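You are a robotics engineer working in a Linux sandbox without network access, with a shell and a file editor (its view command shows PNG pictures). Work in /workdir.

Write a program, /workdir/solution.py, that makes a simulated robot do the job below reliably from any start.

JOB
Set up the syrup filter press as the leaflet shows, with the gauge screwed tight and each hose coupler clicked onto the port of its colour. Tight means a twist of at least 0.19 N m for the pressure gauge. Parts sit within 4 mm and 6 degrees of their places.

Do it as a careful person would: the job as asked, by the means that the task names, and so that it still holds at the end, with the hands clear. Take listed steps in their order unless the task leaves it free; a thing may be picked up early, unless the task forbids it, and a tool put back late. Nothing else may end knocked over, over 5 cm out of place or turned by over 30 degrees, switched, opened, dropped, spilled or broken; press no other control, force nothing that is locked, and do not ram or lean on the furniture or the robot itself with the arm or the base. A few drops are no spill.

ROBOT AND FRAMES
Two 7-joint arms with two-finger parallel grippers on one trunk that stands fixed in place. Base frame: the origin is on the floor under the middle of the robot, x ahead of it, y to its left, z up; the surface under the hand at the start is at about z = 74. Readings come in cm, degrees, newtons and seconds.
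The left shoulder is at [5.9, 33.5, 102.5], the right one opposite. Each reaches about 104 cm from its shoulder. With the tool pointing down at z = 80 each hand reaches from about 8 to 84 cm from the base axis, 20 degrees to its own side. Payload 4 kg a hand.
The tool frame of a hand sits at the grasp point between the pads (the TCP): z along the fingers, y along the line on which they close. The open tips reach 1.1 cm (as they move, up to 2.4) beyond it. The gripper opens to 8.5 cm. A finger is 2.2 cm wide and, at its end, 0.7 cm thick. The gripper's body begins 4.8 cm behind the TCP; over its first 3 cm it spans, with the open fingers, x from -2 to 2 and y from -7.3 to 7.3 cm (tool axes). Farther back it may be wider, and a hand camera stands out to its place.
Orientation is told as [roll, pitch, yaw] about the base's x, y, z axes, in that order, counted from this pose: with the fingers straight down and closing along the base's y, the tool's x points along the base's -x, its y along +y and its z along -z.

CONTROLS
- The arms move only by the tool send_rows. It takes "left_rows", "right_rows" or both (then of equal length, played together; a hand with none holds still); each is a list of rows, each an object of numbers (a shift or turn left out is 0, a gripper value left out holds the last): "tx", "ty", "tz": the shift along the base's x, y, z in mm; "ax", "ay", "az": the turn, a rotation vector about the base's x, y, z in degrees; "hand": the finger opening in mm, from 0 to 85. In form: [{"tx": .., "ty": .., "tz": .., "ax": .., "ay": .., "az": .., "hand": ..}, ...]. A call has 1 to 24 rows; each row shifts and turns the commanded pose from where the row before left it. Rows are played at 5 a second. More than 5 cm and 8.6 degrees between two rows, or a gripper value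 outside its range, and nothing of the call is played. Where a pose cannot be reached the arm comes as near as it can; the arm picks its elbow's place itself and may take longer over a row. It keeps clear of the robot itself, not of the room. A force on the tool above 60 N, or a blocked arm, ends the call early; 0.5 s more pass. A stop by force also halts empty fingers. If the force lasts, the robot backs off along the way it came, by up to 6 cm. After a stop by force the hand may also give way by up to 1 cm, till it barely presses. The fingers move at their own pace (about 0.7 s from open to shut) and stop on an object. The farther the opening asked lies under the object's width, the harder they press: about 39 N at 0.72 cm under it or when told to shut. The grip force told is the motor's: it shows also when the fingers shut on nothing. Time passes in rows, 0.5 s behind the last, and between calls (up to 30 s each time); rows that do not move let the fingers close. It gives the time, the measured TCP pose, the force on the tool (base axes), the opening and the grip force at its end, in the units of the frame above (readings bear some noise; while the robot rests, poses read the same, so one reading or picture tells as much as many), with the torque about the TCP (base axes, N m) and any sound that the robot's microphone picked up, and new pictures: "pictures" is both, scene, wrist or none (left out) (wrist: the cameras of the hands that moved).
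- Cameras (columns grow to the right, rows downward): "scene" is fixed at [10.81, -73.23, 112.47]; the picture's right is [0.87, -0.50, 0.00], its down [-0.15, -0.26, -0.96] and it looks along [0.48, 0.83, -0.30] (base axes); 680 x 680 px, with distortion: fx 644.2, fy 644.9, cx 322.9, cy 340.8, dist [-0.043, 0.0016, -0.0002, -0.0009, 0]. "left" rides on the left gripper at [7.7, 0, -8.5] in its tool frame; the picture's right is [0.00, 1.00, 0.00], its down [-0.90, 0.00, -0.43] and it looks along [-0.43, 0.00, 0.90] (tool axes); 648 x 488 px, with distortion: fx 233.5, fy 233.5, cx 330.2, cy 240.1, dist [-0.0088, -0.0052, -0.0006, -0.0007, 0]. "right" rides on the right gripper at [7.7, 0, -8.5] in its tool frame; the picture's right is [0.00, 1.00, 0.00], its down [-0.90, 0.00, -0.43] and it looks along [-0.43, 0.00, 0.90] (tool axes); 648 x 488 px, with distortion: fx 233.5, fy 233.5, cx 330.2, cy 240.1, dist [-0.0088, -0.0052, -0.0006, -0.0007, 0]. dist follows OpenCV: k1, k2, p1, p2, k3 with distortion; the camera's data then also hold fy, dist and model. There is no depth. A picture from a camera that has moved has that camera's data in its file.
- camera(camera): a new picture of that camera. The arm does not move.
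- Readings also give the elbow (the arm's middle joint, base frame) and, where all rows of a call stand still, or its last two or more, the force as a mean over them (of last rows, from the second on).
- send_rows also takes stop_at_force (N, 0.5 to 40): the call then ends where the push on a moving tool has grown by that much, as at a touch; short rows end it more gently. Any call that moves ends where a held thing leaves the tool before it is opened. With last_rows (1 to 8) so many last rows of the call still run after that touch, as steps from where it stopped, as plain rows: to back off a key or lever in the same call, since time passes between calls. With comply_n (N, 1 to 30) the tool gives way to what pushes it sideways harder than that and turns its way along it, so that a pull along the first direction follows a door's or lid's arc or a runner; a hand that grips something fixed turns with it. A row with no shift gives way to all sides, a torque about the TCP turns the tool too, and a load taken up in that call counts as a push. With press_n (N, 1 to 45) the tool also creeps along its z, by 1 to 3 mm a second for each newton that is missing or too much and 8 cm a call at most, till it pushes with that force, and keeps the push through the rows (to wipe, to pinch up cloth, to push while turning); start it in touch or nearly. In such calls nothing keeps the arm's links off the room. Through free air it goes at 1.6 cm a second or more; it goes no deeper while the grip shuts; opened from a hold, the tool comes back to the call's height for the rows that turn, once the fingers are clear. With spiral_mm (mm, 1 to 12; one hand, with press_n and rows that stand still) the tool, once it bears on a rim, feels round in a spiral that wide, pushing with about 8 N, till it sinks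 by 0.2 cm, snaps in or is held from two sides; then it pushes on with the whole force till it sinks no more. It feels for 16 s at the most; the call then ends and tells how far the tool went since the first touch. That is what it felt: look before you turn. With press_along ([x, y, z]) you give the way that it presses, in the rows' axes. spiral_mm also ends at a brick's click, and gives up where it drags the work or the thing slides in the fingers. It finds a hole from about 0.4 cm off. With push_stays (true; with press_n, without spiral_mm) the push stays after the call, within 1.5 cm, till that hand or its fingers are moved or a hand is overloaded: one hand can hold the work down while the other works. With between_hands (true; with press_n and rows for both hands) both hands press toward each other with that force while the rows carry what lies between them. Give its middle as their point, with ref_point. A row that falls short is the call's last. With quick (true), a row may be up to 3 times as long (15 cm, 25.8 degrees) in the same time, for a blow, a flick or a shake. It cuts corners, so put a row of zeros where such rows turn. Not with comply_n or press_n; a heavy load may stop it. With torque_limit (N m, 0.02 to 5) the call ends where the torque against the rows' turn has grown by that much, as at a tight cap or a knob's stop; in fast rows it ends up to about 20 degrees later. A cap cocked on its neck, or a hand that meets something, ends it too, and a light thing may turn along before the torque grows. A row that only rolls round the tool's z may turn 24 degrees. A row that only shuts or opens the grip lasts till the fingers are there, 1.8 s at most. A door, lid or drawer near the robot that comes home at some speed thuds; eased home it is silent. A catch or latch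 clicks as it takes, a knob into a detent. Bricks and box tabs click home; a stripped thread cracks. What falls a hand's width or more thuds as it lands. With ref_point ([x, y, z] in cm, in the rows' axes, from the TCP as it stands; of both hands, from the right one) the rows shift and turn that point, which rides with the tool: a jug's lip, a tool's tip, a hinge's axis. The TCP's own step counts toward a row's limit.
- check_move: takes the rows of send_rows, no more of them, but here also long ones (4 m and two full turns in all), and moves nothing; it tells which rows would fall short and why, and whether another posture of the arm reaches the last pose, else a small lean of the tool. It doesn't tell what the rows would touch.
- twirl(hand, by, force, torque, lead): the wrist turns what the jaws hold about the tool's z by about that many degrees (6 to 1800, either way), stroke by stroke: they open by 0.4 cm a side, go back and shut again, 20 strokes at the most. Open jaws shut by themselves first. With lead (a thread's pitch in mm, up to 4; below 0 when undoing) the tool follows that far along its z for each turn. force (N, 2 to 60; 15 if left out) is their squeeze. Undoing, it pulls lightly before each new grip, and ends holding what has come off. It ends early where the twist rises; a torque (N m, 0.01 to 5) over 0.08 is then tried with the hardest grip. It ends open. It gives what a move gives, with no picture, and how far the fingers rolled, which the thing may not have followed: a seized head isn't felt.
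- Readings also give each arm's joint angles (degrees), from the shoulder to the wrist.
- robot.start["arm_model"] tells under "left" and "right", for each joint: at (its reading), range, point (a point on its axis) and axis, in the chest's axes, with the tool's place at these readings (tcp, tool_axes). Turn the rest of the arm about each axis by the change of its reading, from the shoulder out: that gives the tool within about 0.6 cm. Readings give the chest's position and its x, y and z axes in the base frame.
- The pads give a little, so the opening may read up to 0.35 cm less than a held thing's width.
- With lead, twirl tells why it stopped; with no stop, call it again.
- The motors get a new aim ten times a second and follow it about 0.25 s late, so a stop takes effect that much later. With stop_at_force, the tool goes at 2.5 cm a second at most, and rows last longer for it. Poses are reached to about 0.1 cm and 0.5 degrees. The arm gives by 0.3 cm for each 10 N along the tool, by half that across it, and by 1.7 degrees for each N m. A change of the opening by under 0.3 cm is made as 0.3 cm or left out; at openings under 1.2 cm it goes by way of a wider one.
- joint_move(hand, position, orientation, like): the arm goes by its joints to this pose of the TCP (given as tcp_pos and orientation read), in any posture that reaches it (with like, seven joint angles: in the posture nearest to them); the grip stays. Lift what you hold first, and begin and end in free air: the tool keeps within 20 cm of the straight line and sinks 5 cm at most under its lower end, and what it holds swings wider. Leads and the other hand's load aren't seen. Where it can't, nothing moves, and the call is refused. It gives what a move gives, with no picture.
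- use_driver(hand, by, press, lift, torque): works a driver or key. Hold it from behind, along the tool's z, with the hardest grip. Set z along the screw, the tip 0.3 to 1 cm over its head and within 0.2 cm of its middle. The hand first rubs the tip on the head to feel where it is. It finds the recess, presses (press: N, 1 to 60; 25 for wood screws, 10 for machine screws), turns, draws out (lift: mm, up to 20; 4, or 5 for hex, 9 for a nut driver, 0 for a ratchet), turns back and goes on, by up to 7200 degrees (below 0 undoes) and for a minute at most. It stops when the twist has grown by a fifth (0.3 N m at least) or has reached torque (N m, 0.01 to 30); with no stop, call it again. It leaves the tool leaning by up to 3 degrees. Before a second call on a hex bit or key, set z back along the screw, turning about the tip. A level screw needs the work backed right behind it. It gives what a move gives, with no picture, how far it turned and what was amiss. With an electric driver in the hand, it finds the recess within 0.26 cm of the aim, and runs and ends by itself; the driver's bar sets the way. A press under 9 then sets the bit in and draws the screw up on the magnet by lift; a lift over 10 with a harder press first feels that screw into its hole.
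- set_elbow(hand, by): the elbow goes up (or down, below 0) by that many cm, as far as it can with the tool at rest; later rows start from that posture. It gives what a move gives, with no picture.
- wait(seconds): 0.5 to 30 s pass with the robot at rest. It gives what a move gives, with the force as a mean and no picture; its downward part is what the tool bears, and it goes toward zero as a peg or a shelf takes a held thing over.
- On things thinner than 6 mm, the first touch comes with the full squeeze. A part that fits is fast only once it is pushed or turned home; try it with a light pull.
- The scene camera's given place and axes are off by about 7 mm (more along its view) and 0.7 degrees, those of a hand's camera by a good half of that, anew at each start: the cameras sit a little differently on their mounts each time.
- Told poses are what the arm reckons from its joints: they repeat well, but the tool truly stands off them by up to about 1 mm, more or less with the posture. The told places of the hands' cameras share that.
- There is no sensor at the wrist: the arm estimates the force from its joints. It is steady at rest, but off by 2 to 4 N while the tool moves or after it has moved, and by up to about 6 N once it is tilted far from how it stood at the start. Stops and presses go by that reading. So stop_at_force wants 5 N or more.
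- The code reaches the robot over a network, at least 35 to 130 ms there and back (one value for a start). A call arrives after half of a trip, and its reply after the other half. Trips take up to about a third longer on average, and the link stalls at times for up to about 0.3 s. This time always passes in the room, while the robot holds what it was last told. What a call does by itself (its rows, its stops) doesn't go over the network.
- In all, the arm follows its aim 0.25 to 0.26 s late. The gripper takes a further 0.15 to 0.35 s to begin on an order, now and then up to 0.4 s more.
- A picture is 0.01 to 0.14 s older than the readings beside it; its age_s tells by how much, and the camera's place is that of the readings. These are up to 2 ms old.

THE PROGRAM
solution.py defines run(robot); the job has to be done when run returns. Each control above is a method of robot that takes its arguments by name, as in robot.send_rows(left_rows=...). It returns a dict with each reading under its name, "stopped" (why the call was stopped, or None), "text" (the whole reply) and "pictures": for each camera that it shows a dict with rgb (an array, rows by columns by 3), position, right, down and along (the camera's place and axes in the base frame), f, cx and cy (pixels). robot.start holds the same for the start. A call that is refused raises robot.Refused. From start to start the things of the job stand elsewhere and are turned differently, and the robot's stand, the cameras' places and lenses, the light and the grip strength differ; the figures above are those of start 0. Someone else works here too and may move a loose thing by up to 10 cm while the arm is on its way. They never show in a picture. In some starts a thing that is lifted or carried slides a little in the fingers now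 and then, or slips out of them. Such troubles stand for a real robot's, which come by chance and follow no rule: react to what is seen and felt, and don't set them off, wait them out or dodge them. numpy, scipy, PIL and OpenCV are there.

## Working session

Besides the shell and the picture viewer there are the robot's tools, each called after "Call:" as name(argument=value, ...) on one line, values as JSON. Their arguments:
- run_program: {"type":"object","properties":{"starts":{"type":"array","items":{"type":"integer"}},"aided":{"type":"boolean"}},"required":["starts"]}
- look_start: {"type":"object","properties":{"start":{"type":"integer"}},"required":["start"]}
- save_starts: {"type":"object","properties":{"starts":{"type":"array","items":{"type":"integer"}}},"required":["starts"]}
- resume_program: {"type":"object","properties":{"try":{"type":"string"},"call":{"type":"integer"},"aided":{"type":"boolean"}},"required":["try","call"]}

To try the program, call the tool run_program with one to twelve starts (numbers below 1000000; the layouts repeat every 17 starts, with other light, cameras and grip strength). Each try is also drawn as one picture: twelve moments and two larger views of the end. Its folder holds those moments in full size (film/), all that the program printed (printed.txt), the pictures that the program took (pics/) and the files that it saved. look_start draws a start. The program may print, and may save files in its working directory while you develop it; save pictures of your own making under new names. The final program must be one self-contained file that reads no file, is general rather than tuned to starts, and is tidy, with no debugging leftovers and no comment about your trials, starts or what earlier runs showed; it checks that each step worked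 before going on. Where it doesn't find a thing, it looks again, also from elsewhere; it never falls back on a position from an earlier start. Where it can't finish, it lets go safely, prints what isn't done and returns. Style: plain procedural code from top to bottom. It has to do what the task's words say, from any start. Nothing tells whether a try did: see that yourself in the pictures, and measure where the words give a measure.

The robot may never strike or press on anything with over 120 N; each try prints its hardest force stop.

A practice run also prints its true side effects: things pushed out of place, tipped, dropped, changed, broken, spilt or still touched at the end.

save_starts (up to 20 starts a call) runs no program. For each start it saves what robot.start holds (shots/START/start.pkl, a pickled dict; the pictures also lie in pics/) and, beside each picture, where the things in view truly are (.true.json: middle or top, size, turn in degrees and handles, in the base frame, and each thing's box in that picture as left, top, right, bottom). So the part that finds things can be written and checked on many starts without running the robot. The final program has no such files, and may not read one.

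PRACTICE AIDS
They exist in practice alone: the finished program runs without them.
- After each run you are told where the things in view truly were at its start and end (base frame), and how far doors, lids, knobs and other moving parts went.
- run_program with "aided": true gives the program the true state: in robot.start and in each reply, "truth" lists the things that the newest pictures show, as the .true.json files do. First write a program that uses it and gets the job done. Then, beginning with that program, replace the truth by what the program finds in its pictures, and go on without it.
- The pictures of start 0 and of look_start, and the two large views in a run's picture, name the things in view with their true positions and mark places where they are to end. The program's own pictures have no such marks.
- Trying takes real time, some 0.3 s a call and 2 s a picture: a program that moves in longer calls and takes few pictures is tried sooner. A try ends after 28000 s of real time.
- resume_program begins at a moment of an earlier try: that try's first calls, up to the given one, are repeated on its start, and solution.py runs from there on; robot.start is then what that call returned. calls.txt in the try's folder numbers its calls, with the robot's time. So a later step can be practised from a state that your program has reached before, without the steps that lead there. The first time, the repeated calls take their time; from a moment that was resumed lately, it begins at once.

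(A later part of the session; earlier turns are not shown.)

Call:
run_program(starts=[48,83,105,117,118,119,120,121,122,123,124,125])

```text
start 48: the program ran to its end; ended at 863 s after 400 calls; force stops 0; side effects: none; picture: runs/033_start48/film.png
truly, at the start (base frame, cm): filter press stand middle [51.0, 7.3, 87.5], turned -93.0 degrees; filter frame middle [43.1, 41.6, 80.6], turned -61.0 degrees; waffle plate middle [49.0, -19.1, 81.3], turned -93.0 degrees; filter frame middle [45.5, 37.3, 80.6], turned -61.0 degrees; waffle plate middle [48.8, -24.1, 81.3], turned -93.0 degrees; filter frame middle [47.9, 32.9, 80.6], turned -61.0 degrees; waffle plate middle [48.6, -29.1, 81.3], turned -93.0 degrees; filter frame middle [50.3, 28.5, 80.6], turned -61.0 degrees; end plate middle [40.7, 46.0, 81.3], turned -61.0 degrees; closing wedge middle [48.3, -34.1, 82.0], turned -93.0 degrees; pressure gauge middle [37.6, 11.6, 75.5], turned 47.0 degrees; hose coupler middle [50.9, -10.6, 75.1], turned -24.0 degrees; hose coupler middle [38.3, -1.8, 75.1], turned 74.0 degrees; slotted holder middle [48.7, -26.6, 76.5], turned -93.0 degrees; slotted holder middle [45.5, 37.3, 76.5], turned -61.0 degrees; press leaflet middle [73.4, 1.7, 95.3], turned -89.0 degrees
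truly, at the end (base frame, cm): filter press stand middle [51.0, 7.3, 87.5], turned -93.0 degrees; filter frame middle [50.8, 2.4, 81.8], turned -93.0 degrees; waffle plate middle [51.2, 10.4, 82.5], turned -93.0 degrees; filter frame middle [50.9, 5.6, 81.8], turned -93.0 degrees; waffle plate middle [51.0, 7.2, 82.5], turned -93.0 degrees; filter frame middle [51.1, 8.8, 81.8], turned -93.0 degrees; waffle plate middle [50.9, 4.0, 82.5], turned -93.0 degrees; filter frame middle [51.3, 12.0, 81.8], turned 87.0 degrees; end plate middle [50.8, 0.6, 82.5], turned -93.0 degrees; closing wedge middle [50.7, -1.4, 83.2], turned -93.0 degrees; pressure gauge middle [51.5, 17.6, 101.8], turned 172.0 degrees; hose coupler middle [46.3, 17.8, 87.7], turned -130.0 degrees; hose coupler middle [56.7, 17.3, 87.7], turned -83.0 degrees; slotted holder middle [45.5, 37.3, 76.5], turned -61.0 degrees; slotted holder middle [48.7, -26.6, 76.5], turned -93.0 degrees
The press is set up.

start 83: the program ran to its end; ended at 810 s after 373 calls; force stops 0; side effects: none; picture: runs/033_start83/film.png
truly, at the start (base frame, cm): filter press stand middle [47.3, -3.9, 87.5], turned 85.0 degrees; filter frame middle [50.2, 35.6, 80.6], turned -96.0 degrees; waffle plate middle [46.8, -25.9, 81.3], turned -72.0 degrees; filter frame middle [49.7, 30.6, 80.6], turned -96.0 degrees; waffle plate middle [48.4, -30.6, 81.3], turned -72.0 degrees; filter frame middle [49.1, 25.7, 80.6], turned -96.0 degrees; waffle plate middle [50.0, -35.4, 81.3], turned -72.0 degrees; filter frame middle [48.6, 20.7, 80.6], turned -96.0 degrees; end plate middle [50.7, 40.6, 81.3], turned -96.0 degrees; closing wedge middle [51.6, -40.1, 82.0], turned -72.0 degrees; pressure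 gauge middle [31.3, 23.1, 75.5], turned 21.0 degrees; hose coupler middle [46.6, -52.7, 75.1], turned 163.0 degrees; hose coupler middle [30.7, 2.2, 75.1], turned 176.0 degrees; press leaflet middle [67.8, -4.7, 95.3], turned -90.0 degrees; slotted holder middle [49.2, -33.0, 76.5], turned -72.0 degrees; slotted holder middle [49.7, 30.6, 76.5], turned -96.0 degrees
truly, at the end (base frame, cm): filter press stand middle [47.3, -3.9, 87.5], turned 85.0 degrees; filter frame middle [47.7, 1.0, 81.8], turned -95.0 degrees; waffle plate middle [47.1, -7.0, 82.5], turned -95.0 degrees; filter frame middle [47.4, -2.2, 81.8], turned -95.0 degrees; waffle plate middle [47.3, -3.8, 82.5], turned -95.0 degrees; filter frame middle [47.2, -5.4, 81.8], turned -95.0 degrees; waffle plate middle [47.6, -0.6, 82.5], turned -95.0 degrees; filter frame middle [46.9, -8.6, 81.8], turned -95.0 degrees; end plate middle [47.9, 2.8, 82.5], turned -95.0 degrees; closing wedge middle [48.1, 4.8, 83.2], turned -95.0 degrees; pressure gauge middle [46.4, -14.2, 101.8], turned 27.0 degrees; hose coupler middle [51.6, -14.6, 87.7], turned 61.0 degrees; hose coupler middle [41.2, -13.7, 87.7], turned 115.0 degrees; slotted holder middle [49.2, -33.0, 76.5], turned -72.0 degrees
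The press is set up.

start 105: the program ran to its end; ended at 748 s after 348 calls; force stops 0; side effects: none; picture: runs/033_start105/film.png
truly, at the start (base frame, cm): filter press stand middle [48.2, 3.0, 87.5], turned -94.0 degrees; filter frame middle [64.1, 38.1, 80.6], turned -120.0 degrees; waffle plate middle [54.7, -25.9, 81.3], turned -120.0 degrees; filter frame middle [61.6, 33.7, 80.6], turned -120.0 degrees; waffle plate middle [52.2, -30.2, 81.3], turned -120.0 degrees; filter frame middle [59.1, 29.4, 80.6], turned -120.0 degrees; waffle plate middle [49.7, -34.5, 81.3], turned -120.0 degrees; filter frame middle [56.6, 25.0, 80.6], turned -120.0 degrees; end plate middle [66.5, 42.4, 81.3], turned -120.0 degrees; closing wedge middle [47.1, -38.8, 82.0], turned -120.0 degrees; pressure gauge middle [35.8, -13.6, 75.5], turned -35.0 degrees; hose coupler middle [43.9, -15.5, 75.1], turned 47.0 degrees; hose coupler middle [37.0, -27.0, 75.1], turned 64.0 degrees; slotted holder middle [50.9, -32.3, 76.5], turned -120.0 degrees; press leaflet middle [74.0, -0.9, 95.3], turned -97.0 degrees; slotted holder middle [61.6, 33.7, 76.5], turned -120.0 degrees
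truly, at the end (base frame, cm): filter press stand middle [48.2, 3.0, 87.5], turned -94.0 degrees; filter frame middle [47.9, -2.0, 81.8], turned -94.0 degrees; waffle plate middle [48.5, 6.0, 82.5], turned -94.0 degrees; filter frame middle [48.1, 1.2, 81.8], turned -94.0 degrees; waffle plate middle [48.2, 2.8, 82.5], turned -94.0 degrees; filter frame middle [48.3, 4.4, 81.8], turned -94.0 degrees; waffle plate middle [47.9, -0.4, 82.5], turned -94.0 degrees; filter frame middle [48.5, 7.6, 81.8], turned -94.0 degrees; end plate middle [47.8, -3.8, 82.5], turned -94.0 degrees; closing wedge middle [47.5, -5.8, 83.2], turned -94.0 degrees; pressure gauge middle [48.9, 13.2, 101.8], turned 85.0 degrees; hose coupler middle [43.8, 13.6, 87.7], turned 86.0 degrees; hose coupler middle [54.1, 12.8, 87.7], turned 85.0 degrees
The press is set up.

start 117: the program ran to its end; ended at 773 s after 362 calls; force stops 0; side effects: none; picture: runs/033_start117/film.png
truly, at the start (base frame, cm): filter press stand middle [47.3, -3.9, 87.5], turned 85.0 degrees; filter frame middle [50.2, 35.6, 80.6], turned -96.0 degrees; waffle plate middle [46.8, -25.9, 81.3], turned -72.0 degrees; filter frame middle [49.7, 30.6, 80.6], turned -96.0 degrees; waffle plate middle [48.4, -30.6, 81.3], turned -72.0 degrees; filter frame middle [49.1, 25.7, 80.6], turned -96.0 degrees; waffle plate middle [50.0, -35.4, 81.3], turned -72.0 degrees; filter frame middle [48.6, 20.7, 80.6], turned -96.0 degrees; end plate middle [50.7, 40.6, 81.3], turned -96.0 degrees; closing wedge middle [51.6, -40.1, 82.0], turned -72.0 degrees; pressure gauge middle [31.3, 23.1, 75.5], turned 21.0 degrees; hose coupler middle [46.6, -52.7, 75.1], turned 163.0 degrees; hose coupler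 middle [30.7, 2.2, 75.1], turned 176.0 degrees; slotted holder middle [49.2, -33.0, 76.5], turned -72.0 degrees; press leaflet middle [67.8, -4.7, 95.3], turned -90.0 degrees; slotted holder middle [49.7, 30.6, 76.5], turned -96.0 degrees
truly, at the end (base frame, cm): filter press stand middle [47.3, -3.9, 87.5], turned 85.0 degrees; filter frame middle [47.7, 1.0, 81.8], turned -95.0 degrees; waffle plate middle [47.0, -7.0, 82.5], turned -95.0 degrees; filter frame middle [47.4, -2.2, 81.8], turned -95.0 degrees; waffle plate middle [47.3, -3.8, 82.5], turned -95.0 degrees; filter frame middle [47.2, -5.4, 81.8], turned -95.0 degrees; waffle plate middle [47.5, -0.6, 82.5], turned -95.0 degrees; filter frame middle [46.9, -8.6, 81.8], turned -95.0 degrees; end plate middle [47.9, 2.8, 82.5], turned -95.0 degrees; closing wedge middle [48.0, 4.9, 83.2], turned -95.0 degrees; pressure gauge middle [46.4, -14.2, 101.8], turned 58.0 degrees; hose coupler middle [51.6, -14.6, 87.7], turned 60.0 degrees; hose coupler middle [41.3, -13.7, 87.7], turned 115.0 degrees; slotted holder middle [49.2, -33.0, 76.5], turned -72.0 degrees
The press is set up.

start 118: the program ran to its end; ended at 856 s after 393 calls; force stops 0; side effects: none; picture: runs/033_start118/film.png
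truly, at the start (base frame, cm): filter press stand middle [49.0, 45.7, 87.5], turned -87.0 degrees; filter frame middle [56.3, 85.8, 80.6], turned -106.0 degrees; waffle plate middle [48.8, 20.3, 81.3], turned -112.0 degrees; filter frame middle [54.9, 81.0, 80.6], turned -106.0 degrees; waffle plate middle [46.9, 15.6, 81.3], turned -112.0 degrees; filter frame middle [53.6, 76.2, 80.6], turned -106.0 degrees; waffle plate middle [45.1, 11.0, 81.3], turned -112.0 degrees; filter frame middle [52.2, 71.4, 80.6], turned -106.0 degrees; end plate middle [57.7, 90.6, 81.3], turned -106.0 degrees; closing wedge middle [43.2, 6.3, 82.0], turned -112.0 degrees; pressure gauge middle [35.4, 40.2, 75.5], turned 42.0 degrees; hose coupler middle [39.7, 28.6, 75.1], turned 9.0 degrees; hose coupler middle [57.7, 26.8, 75.1], turned -113.0 degrees; press leaflet middle [70.3, 46.2, 95.3], turned -92.0 degrees; slotted holder middle [46.0, 13.3, 76.5], turned -112.0 degrees; slotted holder middle [54.9, 81.0, 76.5], turned -106.0 degrees
truly, at the end (base frame, cm): filter press stand middle [49.0, 45.7, 87.5], turned -87.0 degrees; filter frame middle [49.2, 40.8, 81.8], turned -87.0 degrees; waffle plate middle [48.8, 48.8, 82.5], turned -87.0 degrees; filter frame middle [49.1, 44.0, 81.8], turned -87.0 degrees; waffle plate middle [49.0, 45.6, 82.5], turned -87.0 degrees; filter frame middle [48.9, 47.2, 81.8], turned 93.0 degrees; waffle plate middle [49.1, 42.4, 82.5], turned -87.0 degrees; filter frame middle [48.8, 50.4, 81.8], turned -87.0 degrees; end plate middle [49.3, 38.9, 82.5], turned 92.0 degrees; closing wedge middle [49.3, 36.9, 83.2], turned -88.0 degrees; pressure gauge middle [48.5, 56.0, 101.8], turned 126.0 degrees; hose coupler middle [43.3, 55.7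, 87.7], turned 120.0 degrees; hose coupler middle [53.7, 56.2, 87.7], turned 121.0 degrees; slotted holder middle [54.9, 81.0, 76.5], turned -106.0 degrees
The press is set up.

start 119: the program ran to its end; ended at 710 s after 337 calls; force stops 0; side effects: none; picture: runs/033_start119/film.png
truly, at the start (base frame, cm): filter press stand middle [54.9, 4.0, 87.5], turned -85.0 degrees; filter frame middle [48.2, 39.8, 80.6], turned -62.0 degrees; waffle plate middle [56.5, -16.6, 81.3], turned -82.0 degrees; filter frame middle [50.5, 35.4, 80.6], turned -62.0 degrees; waffle plate middle [57.2, -21.5, 81.3], turned -82.0 degrees; filter frame middle [52.9, 31.0, 80.6], turned -62.0 degrees; waffle plate middle [57.9, -26.5, 81.3], turned -82.0 degrees; filter frame middle [55.2, 26.6, 80.6], turned -62.0 degrees; end plate middle [45.8, 44.2, 81.3], turned -62.0 degrees; closing wedge middle [58.7, -31.4, 82.0], turned -82.0 degrees; pressure gauge middle [40.0, 14.2, 75.5], turned -29.0 degrees; hose coupler middle [39.5, 0.8, 75.1], turned 104.0 degrees; hose coupler middle [45.7, -26.4, 75.1], turned -92.0 degrees; press leaflet middle [74.6, 5.9, 95.3], turned -87.0 degrees; slotted holder middle [57.6, -24.0, 76.5], turned -82.0 degrees; slotted holder middle [50.5, 35.4, 76.5], turned -62.0 degrees
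truly, at the end (base frame, cm): filter press stand middle [54.9, 4.0, 87.5], turned -85.0 degrees; filter frame middle [55.4, -1.0, 81.8], turned -85.0 degrees; waffle plate middle [54.7, 7.0, 82.5], turned -85.0 degrees; filter frame middle [55.1, 2.2, 81.8], turned -85.0 degrees; waffle plate middle [55.0, 3.8, 82.5], turned -85.0 degrees; filter frame middle [54.8, 5.4, 81.8], turned -85.0 degrees; waffle plate middle [55.3, 0.7, 82.5], turned -85.0 degrees; filter frame middle [54.5, 8.6, 81.8], turned -85.0 degrees; end plate middle [55.5, -2.8, 82.5], turned -85.0 degrees; closing wedge middle [55.8, -4.8, 83.2], turned -85.0 degrees; pressure gauge middle [54.0, 14.2, 101.8], turned 15.0 degrees; hose coupler middle [48.8, 13.7, 87.7], turned 155.0 degrees; hose coupler middle [59.2, 14.7, 87.7], turned -84.0 degrees; slotted holder middle [50.5, 35.4, 76.5], turned -62.0 degrees
The press is set up.

start 120: the program ran to its end; ended at 781 s after 360 calls; force stops 0; side effects: none; picture: runs/033_start120/film.png
truly, at the start (base frame, cm): filter press stand middle [48.1, 4.2, 87.5], turned -80.0 degrees; filter frame middle [57.5, 42.3, 80.6], turned -115.0 degrees; waffle plate middle [54.3, -18.3, 81.3], turned -86.0 degrees; filter frame middle [55.4, 37.8, 80.6], turned -115.0 degrees; waffle plate middle [54.6, -23.3, 81.3], turned -86.0 degrees; filter frame middle [53.3, 33.3, 80.6], turned -115.0 degrees; waffle plate middle [54.9, -28.3, 81.3], turned -86.0 degrees; filter frame middle [51.1, 28.8, 80.6], turned -115.0 degrees; end plate middle [59.7, 46.8, 81.3], turned -115.0 degrees; closing wedge middle [55.3, -33.3, 82.0], turned -86.0 degrees; pressure gauge middle [39.2, 36.7, 75.5], turned -151.0 degrees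; hose coupler middle [41.4, -17.0, 75.1], turned -180.0 degrees; hose coupler middle [38.0, -21.6, 75.1], turned 16.0 degrees; press leaflet middle [73.1, 4.5, 95.3], turned -88.0 degrees; slotted holder middle [54.8, -25.8, 76.5], turned -86.0 degrees; slotted holder middle [55.4, 37.8, 76.5], turned -115.0 degrees
truly, at the end (base frame, cm): filter press stand middle [48.1, 4.2, 87.5], turned -80.0 degrees; filter frame middle [49.0, -0.7, 81.8], turned -79.0 degrees; waffle plate middle [47.5, 7.2, 82.5], turned -80.0 degrees; filter frame middle [48.4, 2.5, 81.8], turned -80.0 degrees; waffle plate middle [48.1, 4.1, 82.5], turned -80.0 degrees; filter frame middle [47.9, 5.7, 81.8], turned -80.0 degrees; waffle plate middle [48.7, 0.9, 82.5], turned -79.0 degrees; filter frame middle [47.2, 8.8, 81.8], turned -80.0 degrees; end plate middle [49.4, -2.5, 82.5], turned 101.0 degrees; closing wedge middle [49.7, -4.5, 83.2], turned -79.0 degrees; pressure gauge middle [46.2, 14.3, 101.8], turned -108.0 degrees; hose coupler middle [41.1, 13.4, 87.7], turned -125.0 degrees; hose coupler middle [51.3, 15.3, 87.7], turned 71.0 degrees; slotted holder middle [54.8, -25.8, 76.5], turned -86.0 degrees
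The press is set up.

start 121: the program ran to its end; ended at 753 s after 352 calls; force stops 0; side effects: none; picture: runs/033_start121/film.png
truly, at the start (base frame, cm): filter press stand middle [51.3, 1.8, 87.5], turned -90.0 degrees; filter frame middle [48.9, 39.7, 80.6], turned -103.0 degrees; waffle plate middle [50.6, -21.3, 81.3], turned -119.0 degrees; filter frame middle [47.8, 34.9, 80.6], turned -103.0 degrees; waffle plate middle [48.2, -25.7, 81.3], turned -119.0 degrees; filter frame middle [46.6, 30.0, 80.6], turned -103.0 degrees; waffle plate middle [45.8, -30.0, 81.3], turned -119.0 degrees; filter frame middle [45.5, 25.1, 80.6], turned -103.0 degrees; end plate middle [50.0, 44.6, 81.3], turned -103.0 degrees; closing wedge middle [43.4, -34.4, 82.0], turned -119.0 degrees; pressure gauge middle [38.4, 14.4, 75.5], turned -153.0 degrees; hose coupler middle [40.5, -45.2, 75.1], turned -74.0 degrees; hose coupler middle [34.1, -22.0, 75.1], turned -26.0 degrees; slotted holder middle [47.0, -27.8, 76.5], turned -119.0 degrees; press leaflet middle [72.0, -4.3, 95.3], turned -97.0 degrees; slotted holder middle [47.8, 34.9, 76.5], turned -103.0 degrees
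truly, at the end (base frame, cm): filter press stand middle [51.3, 1.8, 87.5], turned -89.0 degrees; filter frame middle [51.3, -3.1, 81.8], turned -89.0 degrees; waffle plate middle [51.3, 4.9, 82.5], turned -89.0 degrees; filter frame middle [51.4, 0.1, 81.8], turned -89.0 degrees; waffle plate middle [51.3, 1.7, 82.5], turned -89.0 degrees; filter frame middle [51.3, 3.3, 81.8], turned -89.0 degrees; waffle plate middle [51.4, -1.5, 82.5], turned -89.0 degrees; filter frame middle [51.3, 6.5, 81.8], turned -89.0 degrees; end plate middle [51.4, -5.0, 82.5], turned -89.0 degrees; closing wedge middle [51.3, -7.0, 83.2], turned -89.0 degrees; pressure gauge middle [51.2, 12.1, 101.8], turned -56.0 degrees; hose coupler middle [46.0, 12.0, 87.7], turned 150.0 degrees; hose coupler middle [56.4, 12.1, 87.7], turned 75.0 degrees; slotted holder middle [47.8, 34.9, 76.5], turned -103.0 degrees; slotted holder middle [47.0, -27.9, 76.5], turned -119.0 degrees
The press is set up.

start 122: the program ran to its end; ended at 736 s after 342 calls; force stops 0; side effects: none; picture: runs/033_start122/film.png
truly, at the start (base frame, cm): filter press stand middle [48.2, 3.0, 87.5], turned -94.0 degrees; filter frame middle [64.1, 38.1, 80.6], turned -120.0 degrees; waffle plate middle [54.7, -25.9, 81.3], turned -120.0 degrees; filter frame middle [61.6, 33.7, 80.6], turned -120.0 degrees; waffle plate middle [52.2, -30.2, 81.3], turned -120.0 degrees; filter frame middle [59.1, 29.4, 80.6], turned -120.0 degrees; waffle plate middle [49.7, -34.5, 81.3], turned -120.0 degrees; filter frame middle [56.6, 25.0, 80.6], turned -120.0 degrees; end plate middle [66.5, 42.4, 81.3], turned -120.0 degrees; closing wedge middle [47.1, -38.8, 82.0], turned -120.0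 degrees; pressure gauge middle [35.8, -13.6, 75.5], turned -35.0 degrees; hose coupler middle [43.9, -15.5, 75.1], turned 47.0 degrees; hose coupler middle [37.0, -27.0, 75.1], turned 64.0 degrees; slotted holder middle [50.9, -32.3, 76.5], turned -120.0 degrees; press leaflet middle [74.0, -0.9, 95.3], turned -97.0 degrees; slotted holder middle [61.6, 33.7, 76.5], turned -120.0 degrees
truly, at the end (base frame, cm): filter press stand middle [48.2, 3.0, 87.5], turned -94.0 degrees; filter frame middle [47.9, -2.0, 81.8], turned -94.0 degrees; waffle plate middle [48.4, 6.0, 82.5], turned -94.0 degrees; filter frame middle [48.1, 1.2, 81.8], turned -94.0 degrees; waffle plate middle [48.2, 2.8, 82.5], turned -94.0 degrees; filter frame middle [48.3, 4.4, 81.8], turned -94.0 degrees; waffle plate middle [47.9, -0.4, 82.5], turned -94.0 degrees; filter frame middle [48.6, 7.6, 81.8], turned -94.0 degrees; end plate middle [47.7, -3.8, 82.5], turned -94.0 degrees; closing wedge middle [47.5, -5.8, 83.2], turned -94.0 degrees; pressure gauge middle [48.9, 13.2, 101.8], turned 73.0 degrees; hose coupler middle [43.8, 13.6, 87.7], turned -123.0 degrees; hose coupler middle [54.1, 12.8, 87.7], turned 86.0 degrees
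The press is set up.

start 123: the program ran to its end; ended at 859 s after 428 calls; force stops 0; side effects: none; picture: runs/033_start123/film.png
truly, at the start (base frame, cm): filter press stand middle [67.6, 4.9, 87.5], turned 112.0 degrees; filter frame middle [76.3, 42.9, 80.6], turned -95.0 degrees; waffle plate middle [72.7, -20.7, 81.3], turned -95.0 degrees; filter frame middle [76.0, 37.9, 80.6], turned -95.0 degrees; waffle plate middle [72.3, -25.7, 81.3], turned -95.0 degrees; filter frame middle [75.6, 32.9, 80.6], turned -95.0 degrees; waffle plate middle [71.8, -30.7, 81.3], turned -95.0 degrees; filter frame middle [75.2, 27.9, 80.6], turned -95.0 degrees; end plate middle [76.7, 47.8, 81.3], turned -95.0 degrees; closing wedge middle [71.4, -35.6, 82.0], turned -95.0 degrees; pressure gauge middle [63.2, 36.7, 75.5], turned -105.0 degrees; hose coupler middle [56.4, -36.9, 75.1], turned -94.0 degrees; hose coupler middle [57.8, -21.8, 75.1], turned 133.0 degrees; slotted holder middle [72.1, -28.2, 76.5], turned -95.0 degrees
truly, at the end (base frame, cm): filter press stand middle [67.5, 4.9, 87.5], turned 112.0 degrees; filter frame middle [65.7, 9.5, 81.8], turned 112.0 degrees; waffle plate middle [68.8, 2.1, 82.5], turned -68.0 degrees; filter frame middle [66.9, 6.5, 81.8], turned 112.0 degrees; waffle plate middle [67.4, 5.0, 82.5], turned -68.0 degrees; filter frame middle [68.0, 3.5, 81.8], turned -68.0 degrees; waffle plate middle [66.2, 8.0, 82.5], turned -68.0 degrees; filter frame middle [69.3, 0.6, 81.8], turned -68.0 degrees; end plate middle [65.0, 11.2, 82.5], turned 112.0 degrees; closing wedge middle [64.3, 13.1, 83.2], turned -68.0 degrees; pressure gauge middle [71.4, -4.6, 101.8], turned -150.0 degrees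; hose coupler middle [76.2, -2.6, 87.7], turned -97.0 degrees; hose coupler middle [66.6, -6.6, 87.7], turned -88.0 degrees
The press is set up.

start 124: the program ran to its end; ended at 825 s after 374 calls; force stops 0; side effects: none; picture: runs/033_start124/film.png
truly, at the start (base frame, cm): filter press stand middle [44.5, -6.6, 87.5], turned -93.0 degrees; filter frame middle [53.1, 29.4, 80.6], turned -114.0 degrees; waffle plate middle [49.5, -35.0, 81.3], turned -119.0 degrees; filter frame middle [51.0, 24.8, 80.6], turned -114.0 degrees; waffle plate middle [47.1, -39.3, 81.3], turned -119.0 degrees; filter frame middle [49.0, 20.2, 80.6], turned -114.0 degrees; waffle plate middle [44.7, -43.7, 81.3], turned -119.0 degrees; filter frame middle [47.0, 15.6, 80.6], turned -114.0 degrees; end plate middle [55.1, 33.9, 81.3], turned -114.0 degrees; closing wedge middle [42.3, -48.1, 82.0], turned -119.0 degrees; pressure gauge middle [31.6, -4.0, 75.5], turned 140.0 degrees; hose coupler middle [28.5, -19.8, 75.1], turned 180.0 degrees; hose coupler middle [51.6, -23.1, 75.1], turned 175.0 degrees; press leaflet middle [65.1, -8.7, 95.3], turned -93.0 degrees; slotted holder middle [45.9, -41.5, 76.5], turned -119.0 degrees; slotted holder middle [51.0, 24.8, 76.5], turned -114.0 degrees
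truly, at the end (base frame, cm): filter press stand middle [44.5, -6.6, 87.5], turned -93.0 degrees; filter frame middle [44.2, -11.6, 81.8], turned -93.0 degrees; waffle plate middle [44.7, -3.5, 82.5], turned -93.0 degrees; filter frame middle [44.5, -8.4, 81.8], turned -93.0 degrees; waffle plate middle [44.5, -6.8, 82.5], turned -93.0 degrees; filter frame middle [44.5, -5.1, 81.8], turned -93.0 degrees; waffle plate middle [44.4, -10.0, 82.5], turned -93.0 degrees; filter frame middle [44.8, -1.9, 81.8], turned -93.0 degrees; end plate middle [44.0, -13.3, 82.5], turned -93.0 degrees; closing wedge middle [44.0, -15.4, 83.2], turned -93.0 degrees; pressure gauge middle [45.0, 3.7, 101.8], turned -158.0 degrees; hose coupler middle [39.9, 3.9, 87.7], turned 74.0 degrees; hose coupler middle [50.2, 3.4, 87.7], turned -69.0 degrees; slotted holder middle [45.9, -41.5, 76.5], turned -119.0 degrees; slotted holder middle [51.0, 24.8, 76.5], turned -114.0 degrees
The press is set up.

start 125: the program ran to its end; ended at 853 s after 381 calls; force stops 0; side effects: none; picture: runs/033_start125/film.png
truly, at the start (base frame, cm): filter press stand middle [46.8, 4.5, 87.5], turned -88.0 degrees; filter frame middle [50.7, 40.4, 80.6], turned -120.0 degrees; waffle plate middle [51.0, -24.5, 81.3], turned -69.0 degrees; filter frame middle [48.2, 36.1, 80.6], turned -120.0 degrees; waffle plate middle [52.8, -29.2, 81.3], turned -69.0 degrees; filter frame middle [45.7, 31.8, 80.6], turned -120.0 degrees; waffle plate middle [54.5, -33.8, 81.3], turned -69.0 degrees; filter frame middle [43.1, 27.5, 80.6], turned -120.0 degrees; end plate middle [53.3, 44.7, 81.3], turned -120.0 degrees; closing wedge middle [56.3, -38.5, 82.0], turned -69.0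 degrees; pressure gauge middle [37.5, -13.5, 75.5], turned 112.0 degrees; hose coupler middle [56.0, -15.5, 75.1], turned 97.0 degrees; hose coupler middle [39.8, -20.6, 75.1], turned 102.0 degrees; slotted holder middle [53.6, -31.5, 76.5], turned -69.0 degrees; press leaflet middle [69.2, 2.0, 95.3], turned -93.0 degrees; slotted holder middle [48.2, 36.1, 76.5], turned -120.0 degrees
truly, at the end (base frame, cm): filter press stand middle [46.8, 4.5, 87.5], turned -88.0 degrees; filter frame middle [47.0, -0.4, 81.8], turned -88.0 degrees; waffle plate middle [46.6, 7.6, 82.5], turned -88.0 degrees; filter frame middle [46.9, 2.8, 81.8], turned -88.0 degrees; waffle plate middle [46.8, 4.4, 82.5], turned -88.0 degrees; filter frame middle [46.8, 6.0, 81.8], turned -88.0 degrees; waffle plate middle [46.9, 1.2, 82.5], turned -88.0 degrees; filter frame middle [46.6, 9.2, 81.8], turned -88.0 degrees; end plate middle [47.1, -2.2, 82.5], turned 92.0 degrees; closing wedge middle [47.2, -4.2, 83.2], turned -88.0 degrees; pressure gauge middle [46.4, 14.8, 101.8], turned -177.0 degrees; hose coupler middle [41.2, 14.6, 87.7], turned 119.0 degrees; hose coupler middle [51.6, 15.0, 87.7], turned 77.0 degrees; slotted holder middle [48.2, 36.1, 76.5], turned -120.0 degrees
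The press is set up.
```

```bash
cd /workdir; ls runs/033_start123; ls runs/033_start123/film; head -c 1500 runs/033_start123/calls.txt; echo ...; tail -n 22 runs/033_start123/calls.txt | cut -c1-400
```

```text
calls.txt
film
film.png
pics
printed.txt
solution.py
00_0s.png
01_48s.png
02_71s.png
03_110s.png
04_158s.png
05_202s.png
06_276s.png
07_344s.png
08_482s.png
09_662s.png
10_737s.png
11_859s.png
1 1.0 s send_rows
2 9.9 s joint_move
3 11.3 s send_rows
4 20.6 s joint_move
5 20.7 s camera
6 20.9 s camera
7 29.2 s check_move
8 32.8 s send_rows
9 33.0 s check_move
10 36.4 s send_rows
11 37.5 s send_rows
12 37.6 s camera
13 37.8 s check_move
14 42.8 s send_rows
15 42.9 s check_move
16 48.1 s send_rows
17 48.2 s camera
18 54.5 s check_move
19 56.3 s send_rows
20 60.1 s send_rows
21 60.2 s camera
22 63.4 s send_rows
23 65.2 s send_rows
24 67.6 s send_rows
25 67.8 s check_move
26 70.8 s send_rows
27 73.8 s send_rows
28 73.9 s camera
29 78.8 s send_rows
30 80.8 s send_rows
31 82.6 s send_rows
32 84.0 s send_rows
33 86.0 s send_rows
34 86.1 s camera
35 86.7 s check_move
36 90.9 s send_rows
37 94.3 s send_rows
38 94.4 s check_move
39 96.4 s send_rows
40 100.6 s send_rows
41 102.5 s send_rows
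42 102.6 s camera
43 105.5 s send_rows
44 107.3 s send_rows
45 109.7 s send_rows
46 110.1 s check_move
47 113.3 s send_rows
48 116.2 s send_rows
49 116.3 s camera
50 122.2 s send_rows
51 124.2 s send_rows
52 126.0 s send_rows
53 127.8 s send_rows
54 129.6 s send_rows
55 129.7 s camera
56 130.1 s check_move
57 133.5 s send_rows
58 136.8 s send_rows
59 137.8 s send_rows
60 141.1 s joint_move
61 141.3 s check_move
62 145.7 s send_rows
63 147.8 s send_rows
64 149.2 s set_elbow
65 150.4 s send_rows
66 150.5 s camera
67 153.6 s send_rows
68 155.2 s send_rows
69 157.6 s send_rows
70 157.8 s check_move
71 161.4 s send_rows
72 163.6 s send_rows
73 163.7 s camera
74 170.1 s send_rows
75 172.0 s send_r...
407 803.8 s send_rows
408 808.1 s send_rows
409 809.7 s send_rows
410 813.7 s send_rows
411 815.3 s send_rows
412 819.5 s send_rows
413 821.3 s send_rows
414 825.3 s send_rows
415 827.1 s send_rows
416 831.3 s send_rows
417 833.1 s send_rows
418 835.6 s send_rows
419 838.4 s send_rows
420 840.0 s send_rows
421 842.9 s send_rows
422 844.5 s send_rows
423 847.3 s send_rows
424 849.3 s send_rows
425 851.1 s send_rows
426 851.2 s check_move
427 855.2 s send_rows
428 859.0 s send_rows
```

View /workdir/runs/033_start48/film.png

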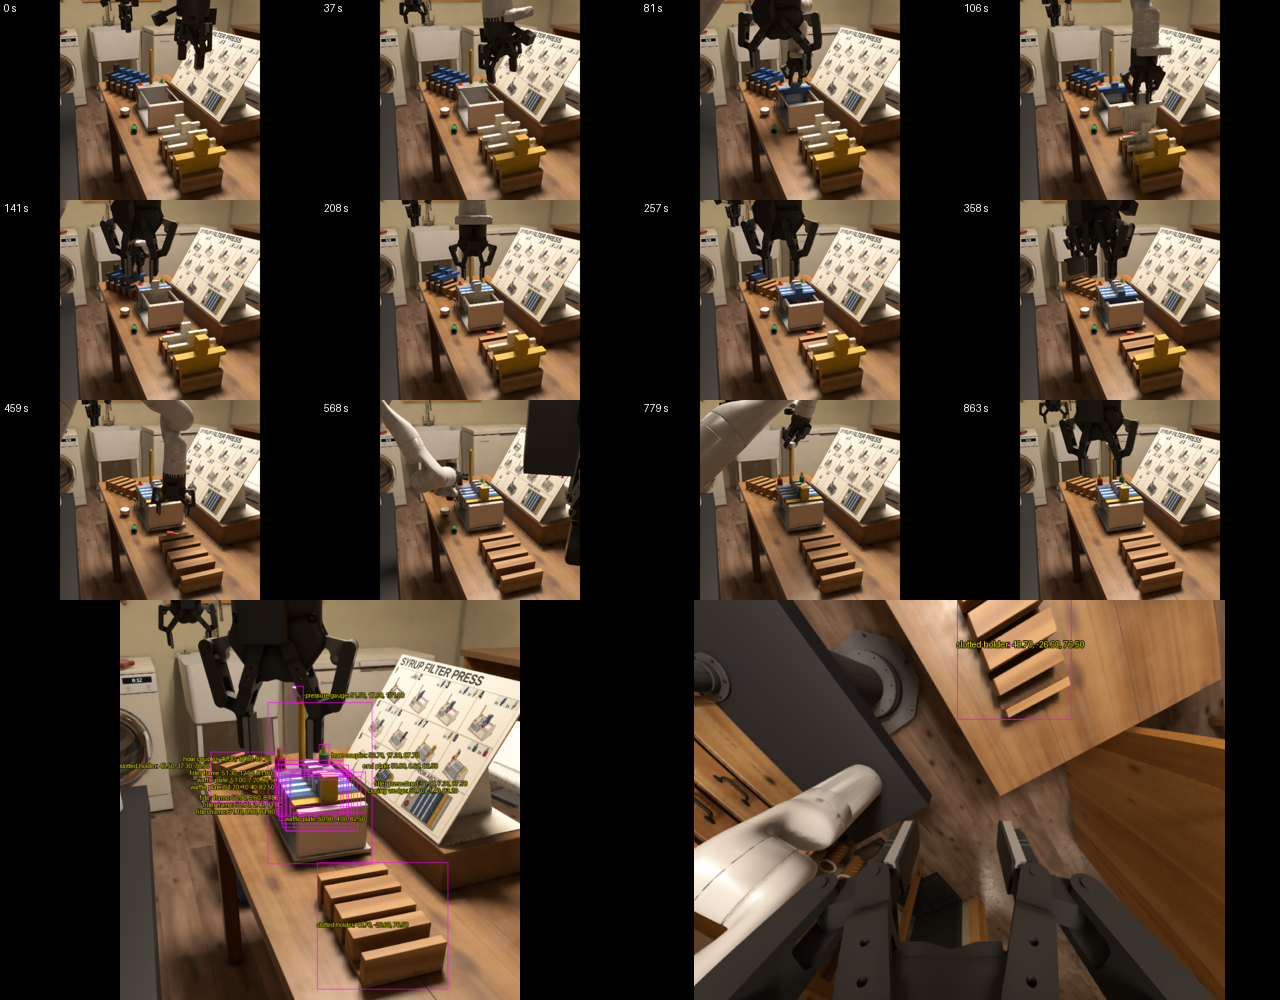

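```bash
cd /workdir && for d in runs/033_*; do echo $d $(ls $d/pics/*.png | wc -l) $(cmp $d/solution.py solution.py && echo same); done; ls runs/033_start119/pics | head -8; cat > tmp/chk.py <<'E'
import numpy as np
D={48:((51.0,7.3,-93),[(51.3,12.0),(51.2,10.4),(51.1,8.8),(51.0,7.2),(50.9,5.6),(50.9,4.0),(50.8,2.4),(50.8,.6),(50.7,-1.4)],(51.5,17.6)),
83:((47.3,-3.9,85),[(46.9,-8.6),(47.1,-7),(47.2,-5.4),(47.3,-3.8),(47.4,-2.2),(47.6,-.6),(47.7,1),(47.9,2.8),(48.1,4.8)],(46.4,-14.2)),
105:((48.2,3,-94),[(48.5,7.6),(48.5,6),(48.3,4.4),(48.2,2.8),(48.1,1.2),(47.9,-.4),(47.9,-2),(47.8,-3.8),(47.5,-5.8)],(48.9,13.2)),
117:((47.3,-3.9,85),[(46.9,-8.6),(47,-7),(47.2,-5.4),(47.3,-3.8),(47.4,-2.2),(47.5,-.6),(47.7,1),(47.9,2.8),(48,4.9)],(46.4,-14.2)),
118:((49,45.7,-87),[(48.8,50.4),(48.8,48.8),(48.9,47.2),(49,45.6),(49.1,44),(49.1,42.4),(49.2,40.8),(49.3,38.9),(49.3,36.9)],(48.5,56)),
119:((54.9,4,-85),[(54.5,8.6),(54.7,7),(54.8,5.4),(55,3.8),(55.1,2.2),(55.3,.7),(55.4,-1),(55.5,-2.8),(55.8,-4.8)],(54,14.2)),
120:((48.1,4.2,-80),[(47.2,8.8),(47.5,7.2),(47.9,5.7),(48.1,4.1),(48.4,2.5),(48.7,.9),(49,-.7),(49.4,-2.5),(49.7,-4.5)],(46.2,14.3)),
121:((51.3,1.8,-89),[(51.3,6.5),(51.3,4.9),(51.3,3.3),(51.3,1.7),(51.4,.1),(51.4,-1.5),(51.3,-3.1),(51.4,-5),(51.3,-7)],(51.2,12.1)),
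122:((48.2,3,-94),[(48.6,7.6),(48.4,6),(48.3,4.4),(48.2,2.8),(48.1,1.2),(47.9,-.4),(47.9,-2),(47.7,-3.8),(47.5,-5.8)],(48.9,13.2)),
123:((67.5,4.9,112),[(69.3,.6),(68.8,2.1),(68,3.5),(67.4,5),(66.9,6.5),(66.2,8),(65.7,9.5),(65,11.2),(64.3,13.1)],(71.4,-4.6)),
124:((44.5,-6.6,-93),[(44.8,-1.9),(44.7,-3.5),(44.5,-5.1),(44.5,-6.8),(44.5,-8.4),(44.4,-10),(44.2,-11.6),(44,-13.3),(44,-15.4)],(45,3.7)),
125:((46.8,4.5,-88),[(46.6,9.2),(46.6,7.6),(46.8,6),(46.8,4.4),(46.9,2.8),(46.9,1.2),(47,-.4),(47.1,-2.2),(47.2,-4.2)],(46.4,14.8))}
np.set_printoptions(precision=2,suppress=True,linewidth=200)
for k,((x,y,a),P,g) in D.items():
    c,s=np.cos(np.radians(a)),np.sin(np.radians(a)); L=(np.array(P)-(x,y))@np.array([[c,-s],[s,c]])
    print(k,L[:,0],'across',abs(L[:,1]).max().round(2))
E
python tmp/chk.py; grep -n -A6 "def stack_place" solution.py; python - <<'E'
import json,glob
f=glob.glob('/workdir/shots/0/pics/*scene*.true.json')[0]
print(open(f).read()[:2500])
E
```

```text
runs/033_start105 46 same
runs/033_start117 50 same
runs/033_start118 56 same
runs/033_start119 46 same
runs/033_start120 46 same
runs/033_start121 46 same
runs/033_start122 46 same
runs/033_start123 55 same
runs/033_start124 50 same
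runs/033_start125 50 same
runs/033_start48 54 same
runs/033_start83 52 same
000_left.json
000_left.png
000_right.json
000_right.png
000_scene.json
000_scene.png
007_left.json
007_left.png
48 [-4.71 -3.11 -1.5   0.1   1.7   3.3   4.9   6.7   8.7 ] across 0.16
83 [-4.72 -3.11 -1.5   0.1   1.7   3.31  4.92  6.73  8.74] across 0.07
105 [-4.61 -3.01 -1.4   0.2   1.8   3.41  5.01  6.81  8.83] across 0.09
117 [-4.72 -3.11 -1.5   0.1   1.7   3.3   4.92  6.73  8.83] across 0.09
118 [-4.7  -3.11 -1.5   0.1   1.7   3.3   4.9   6.81  8.8 ] across 0.16
119 [-4.62 -3.01 -1.4   0.21  1.81  3.32  5.02  6.83  8.84] across 0.13
120 [-4.69 -3.06 -1.51  0.1   1.73  3.35  4.98  6.82  8.85] across 0.12
121 [-4.7 -3.1 -1.5  0.1  1.7  3.3  4.9  6.8  8.8] across 0.15
122 [-4.62 -3.01 -1.4   0.2   1.8   3.41  5.01  6.82  8.83] across 0.08
123 [-4.66 -3.08 -1.49  0.13  1.71  3.36  4.94  6.78  8.8 ] across 0.16
124 [-4.71 -3.11 -1.5   0.2   1.8   3.4   5.01  6.72  8.81] across 0.15
125 [-4.7  -3.11 -1.5   0.1   1.7   3.3   4.9   6.71  8.71] across 0.1
1396:def stack_place(index):
1397-    """Where the middle of a plate of the closed stack belongs, along the stand's x."""
1398-    return HEAD_FACE + sum(THICK[kind] + 0.01 for kind in STACK[:index]) + THICK[STACK[index]] / 2
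1399-
1400-
1401-def pushed_stack(face):
1402-    """The plates in the stand as they will be when pushed as far as a face."""
{"time_s": 0.0, "things": [{"name": "filter press stand", "centre": [54.9, 4.0, 87.5], "size": [25.7, 16.0, 27.0], "yaw": -85.0, "tilt": 0, "foot_top_z": [74.0, 100.9], "box": [234, 221, 416, 454]}, {"name": "filter frame", "centre": [48.2, 39.8, 80.6], "size": [2.0, 14.4, 11.6], "yaw": -62.0, "tilt": 0, "foot_top_z": [74.8, 86.4], "box": [163, 287, 213, 356]}, {"name": "waffle plate", "centre": [56.5, -16.6, 81.3], "size": [1.2, 14.4, 13.0], "yaw": -82.0, "tilt": 0, "foot_top_z": [74.8, 87.8], "box": [371, 356, 441, 469]}, {"name": "filter frame", "centre": [50.6, 35.4, 80.6], "size": [2.0, 14.4, 11.6], "yaw": -62.0, "tilt": 0, "foot_top_z": [74.8, 86.4], "box": [184, 290, 232, 361]}, {"name": "waffle plate", "centre": [57.2, -21.6, 81.3], "size": [1.2, 14.4, 13.0], "yaw": -82.0, "tilt": 0, "foot_top_z": [74.8, 87.8], "box": [403, 366, 476, 486]}, {"name": "filter frame", "centre": [52.9, 30.9, 80.6], "size": [2.0, 14.4, 11.6], "yaw": -62.0, "tilt": 0, "foot_top_z": [74.8, 86.4], "box": [206, 294, 250, 365]}, {"name": "waffle plate", "centre": [57.9, -26.5, 81.3], "size": [1.2, 14.4, 13.0], "yaw": -82.0, "tilt": 0, "foot_top_z": [74.8, 87.8], "box": [438, 378, 512, 505]}, {"name": "filter frame", "centre": [55.3, 26.5, 80.6], "size": [2.0, 14.4, 11.6], "yaw": -62.0, "tilt": 0, "foot_top_z": [74.8, 86.4], "box": [228, 297, 279, 370]}, {"name": "end plate", "centre": [45.8, 44.2, 81.3], "size": [1.6, 14.4, 13.0], "yaw": -62.0, "tilt": 0, "foot_top_z": [74.8, 87.8], "box": [144, 277, 204, 351]}, {"name": "closing wedge", "centre": [58.7, -31.5, 82.0], "size": [2.4, 14.4, 14.4], "yaw": -82.0, "tilt": 0, "foot_top_z": [74.8, 89.2], "box": [471, 377, 576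, 528]}, {"name": "pressure gauge", "centre": [40.0, 14.1, 75.5], "size": [4.2, 4.2, 3.1], "yaw": -29.0, "tilt": 0, "foot_top_z": [74.0, 77.1], "box": [187, 383, 217, 409]}, {"name": "hose coupler", "centre": [39.5, 0.8, 75.1], "size": [2.3, 2.3, 4.6], "yaw": 104.0, "tilt": 90, "foot_top_z": [74.0, 76.3], "box": [220, 424, 252, 447]}, {"name": "hose coupler", "centre": [45.7, -26.5, 75.1], "size": [2.3, 2.3, 4.6], "yaw": -92.0, "tilt": 90, "foot_top_z": [74.0, 76.3], "box": [370, 498, 410, 534]}, {"name": "press leaflet", "centre": [74.6, 5.9, 95.3], "size": [42.0, 19.3, 26.5], "yaw": -87.0, "tilt": 0, "foot_top_z": [82.0, 108.5], "box": [304, 165, 571, 387]}, {"name": "slotted holder", "centre": [57.6, -24.0, 76.5], "size": [20.8, 12.0, 5.0], "yaw": -82.0, "tilt": 0, "foot_top_z": [74.0, 79.0], "box": [364, 426
```

```bash
cd /workdir && cat > sheet.py <<'E'
import sys,glob,cv2,numpy as np,os
for r in sys.argv[1:]:
    fs=sorted(f for f in glob.glob(f'runs/{r}/pics/*.png') if '000_' not in f)[4:]
    ims=[]
    for f in fs:
        im=cv2.resize(cv2.imread(f)[40:440,100:560],(200,174),interpolation=cv2.INTER_AREA)
        cv2.putText(im,os.path.basename(f)[:5],(2,14),0,.5,(0,255,255),1); ims.append(im)
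    while len(ims)%8: ims.append(0*ims[0])
    cv2.imwrite(f'tmp/sheet_{r}.png',np.vstack([np.hstack(ims[i:i+8]) for i in range(0,len(ims),8)]))
E
python sheet.py 033_start{117,118,123,124,125,48,83,119}; for s in 119 105 117 118 123 124 125 48 83; do echo $s $(ls runs/033_start$s/pics/*.png | xargs -n1 basename | cut -c1-5 | tail -n +8 | tr -d _); done
```

```text
119 029l 037l 045l 055r 062r 070r 078l 087l 094l 103r 110r 117r 126l 134l 141l 151r 158r 165r 175l 183l 190l 195l 203l 209l 221r 228r 235r 239r 243r 248r 261r 277r 280r 286r 297r 322l 325l 330l 336l
105 032l 041l 049l 058r 066r 073r 082l 090l 097l 105r 112r 119r 129l 137l 144l 153r 160r 167r 181l 190l 197l 202l 211l 218l 225r 232r 239r 243r 246r 258l 268l 283r 286r 295l 305l 329r 334r 345l 353l
117 026l 034l 041l 054r 063r 071r 079l 087l 094l 102r 111r 118r 128l 135l 142l 152r 160r 167r 177l 184l 190l 197l 204l 210l 217r 226r 232r 238r 242r 247r 255r 267l 270l 276l 289l 305l 308l 318r 327r 342l 347l 361r 369r
118 033l 042l 050l 063l 070l 078l 085l 094l 101l 107l 114l 121l 128l 137l 144l 148l 155l 162l 168l 175l 181l 185l 188l 193l 197l 205l 212l 217l 229l 236l 243l 250l 256l 261l 264l 271l 282l 305l 308l 316l 322l 331l 334l 338l 350l 365l 369l 374l 381l
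123 029l 038l 046l 057r 066r 073r 087l 095l 102l 110l 117l 125r 134r 141r 150l 157l 165l 177l 184l 192r 200r 206r 215l 221l 230l 242l 249l 257l 272l 278l 287r 295r 301r 307r 312r 316r 331r 346r 350r 356r 363r 366r 371r 383r 406l 409l 416l 425l
124 029l 039l 047l 056r 064r 072r 080l 089l 096l 104r 111r 118r 125l 134l 141l 149r 156r 162r 169l 178l 185l 192l 200l 207l 217r 223r 230r 234r 237r 245l 256l 278r 291l 305r 313r 321r 324r 332r 344r 357r 361r 371l 377l
125 031l 040l 048l 057r 064r 072r 080l 089l 096l 105r 112r 119r 127l 136l 143l 157r 164r 170r 179l 188l 195l 201l 209l 216l 224r 230r 237r 241r 245r 260l 268l 277l 280l 287l 296l 315r 318r 330l 341l 364r 368r 377l 385l
48 027l 038l 046l 055r 062r 070r 078l 087l 094l 102r 109r 116r 127l 135l 142l 152r 159r 166r 176l 185l 192l 199l 208l 215l 223r 230r 237r 241r 244r 255l 264l 273l 276l 284l 294l 316l 319l 327l 336l 345l 348l 353l 364l 378l 381l 393r 400r
83 027l 035l 043l 055r 064r 072r 080l 088l 095l 103r 112r 119r 133l 139l 146l 154r 162r 169r 176l 183l 190l 196l 203l 210l 218r 227r 234r 239r 242r 247r 254r 266l 270l 276l 288l 303l 306l 314r 324r 340l 343l 347l 350l 366r 373r
```

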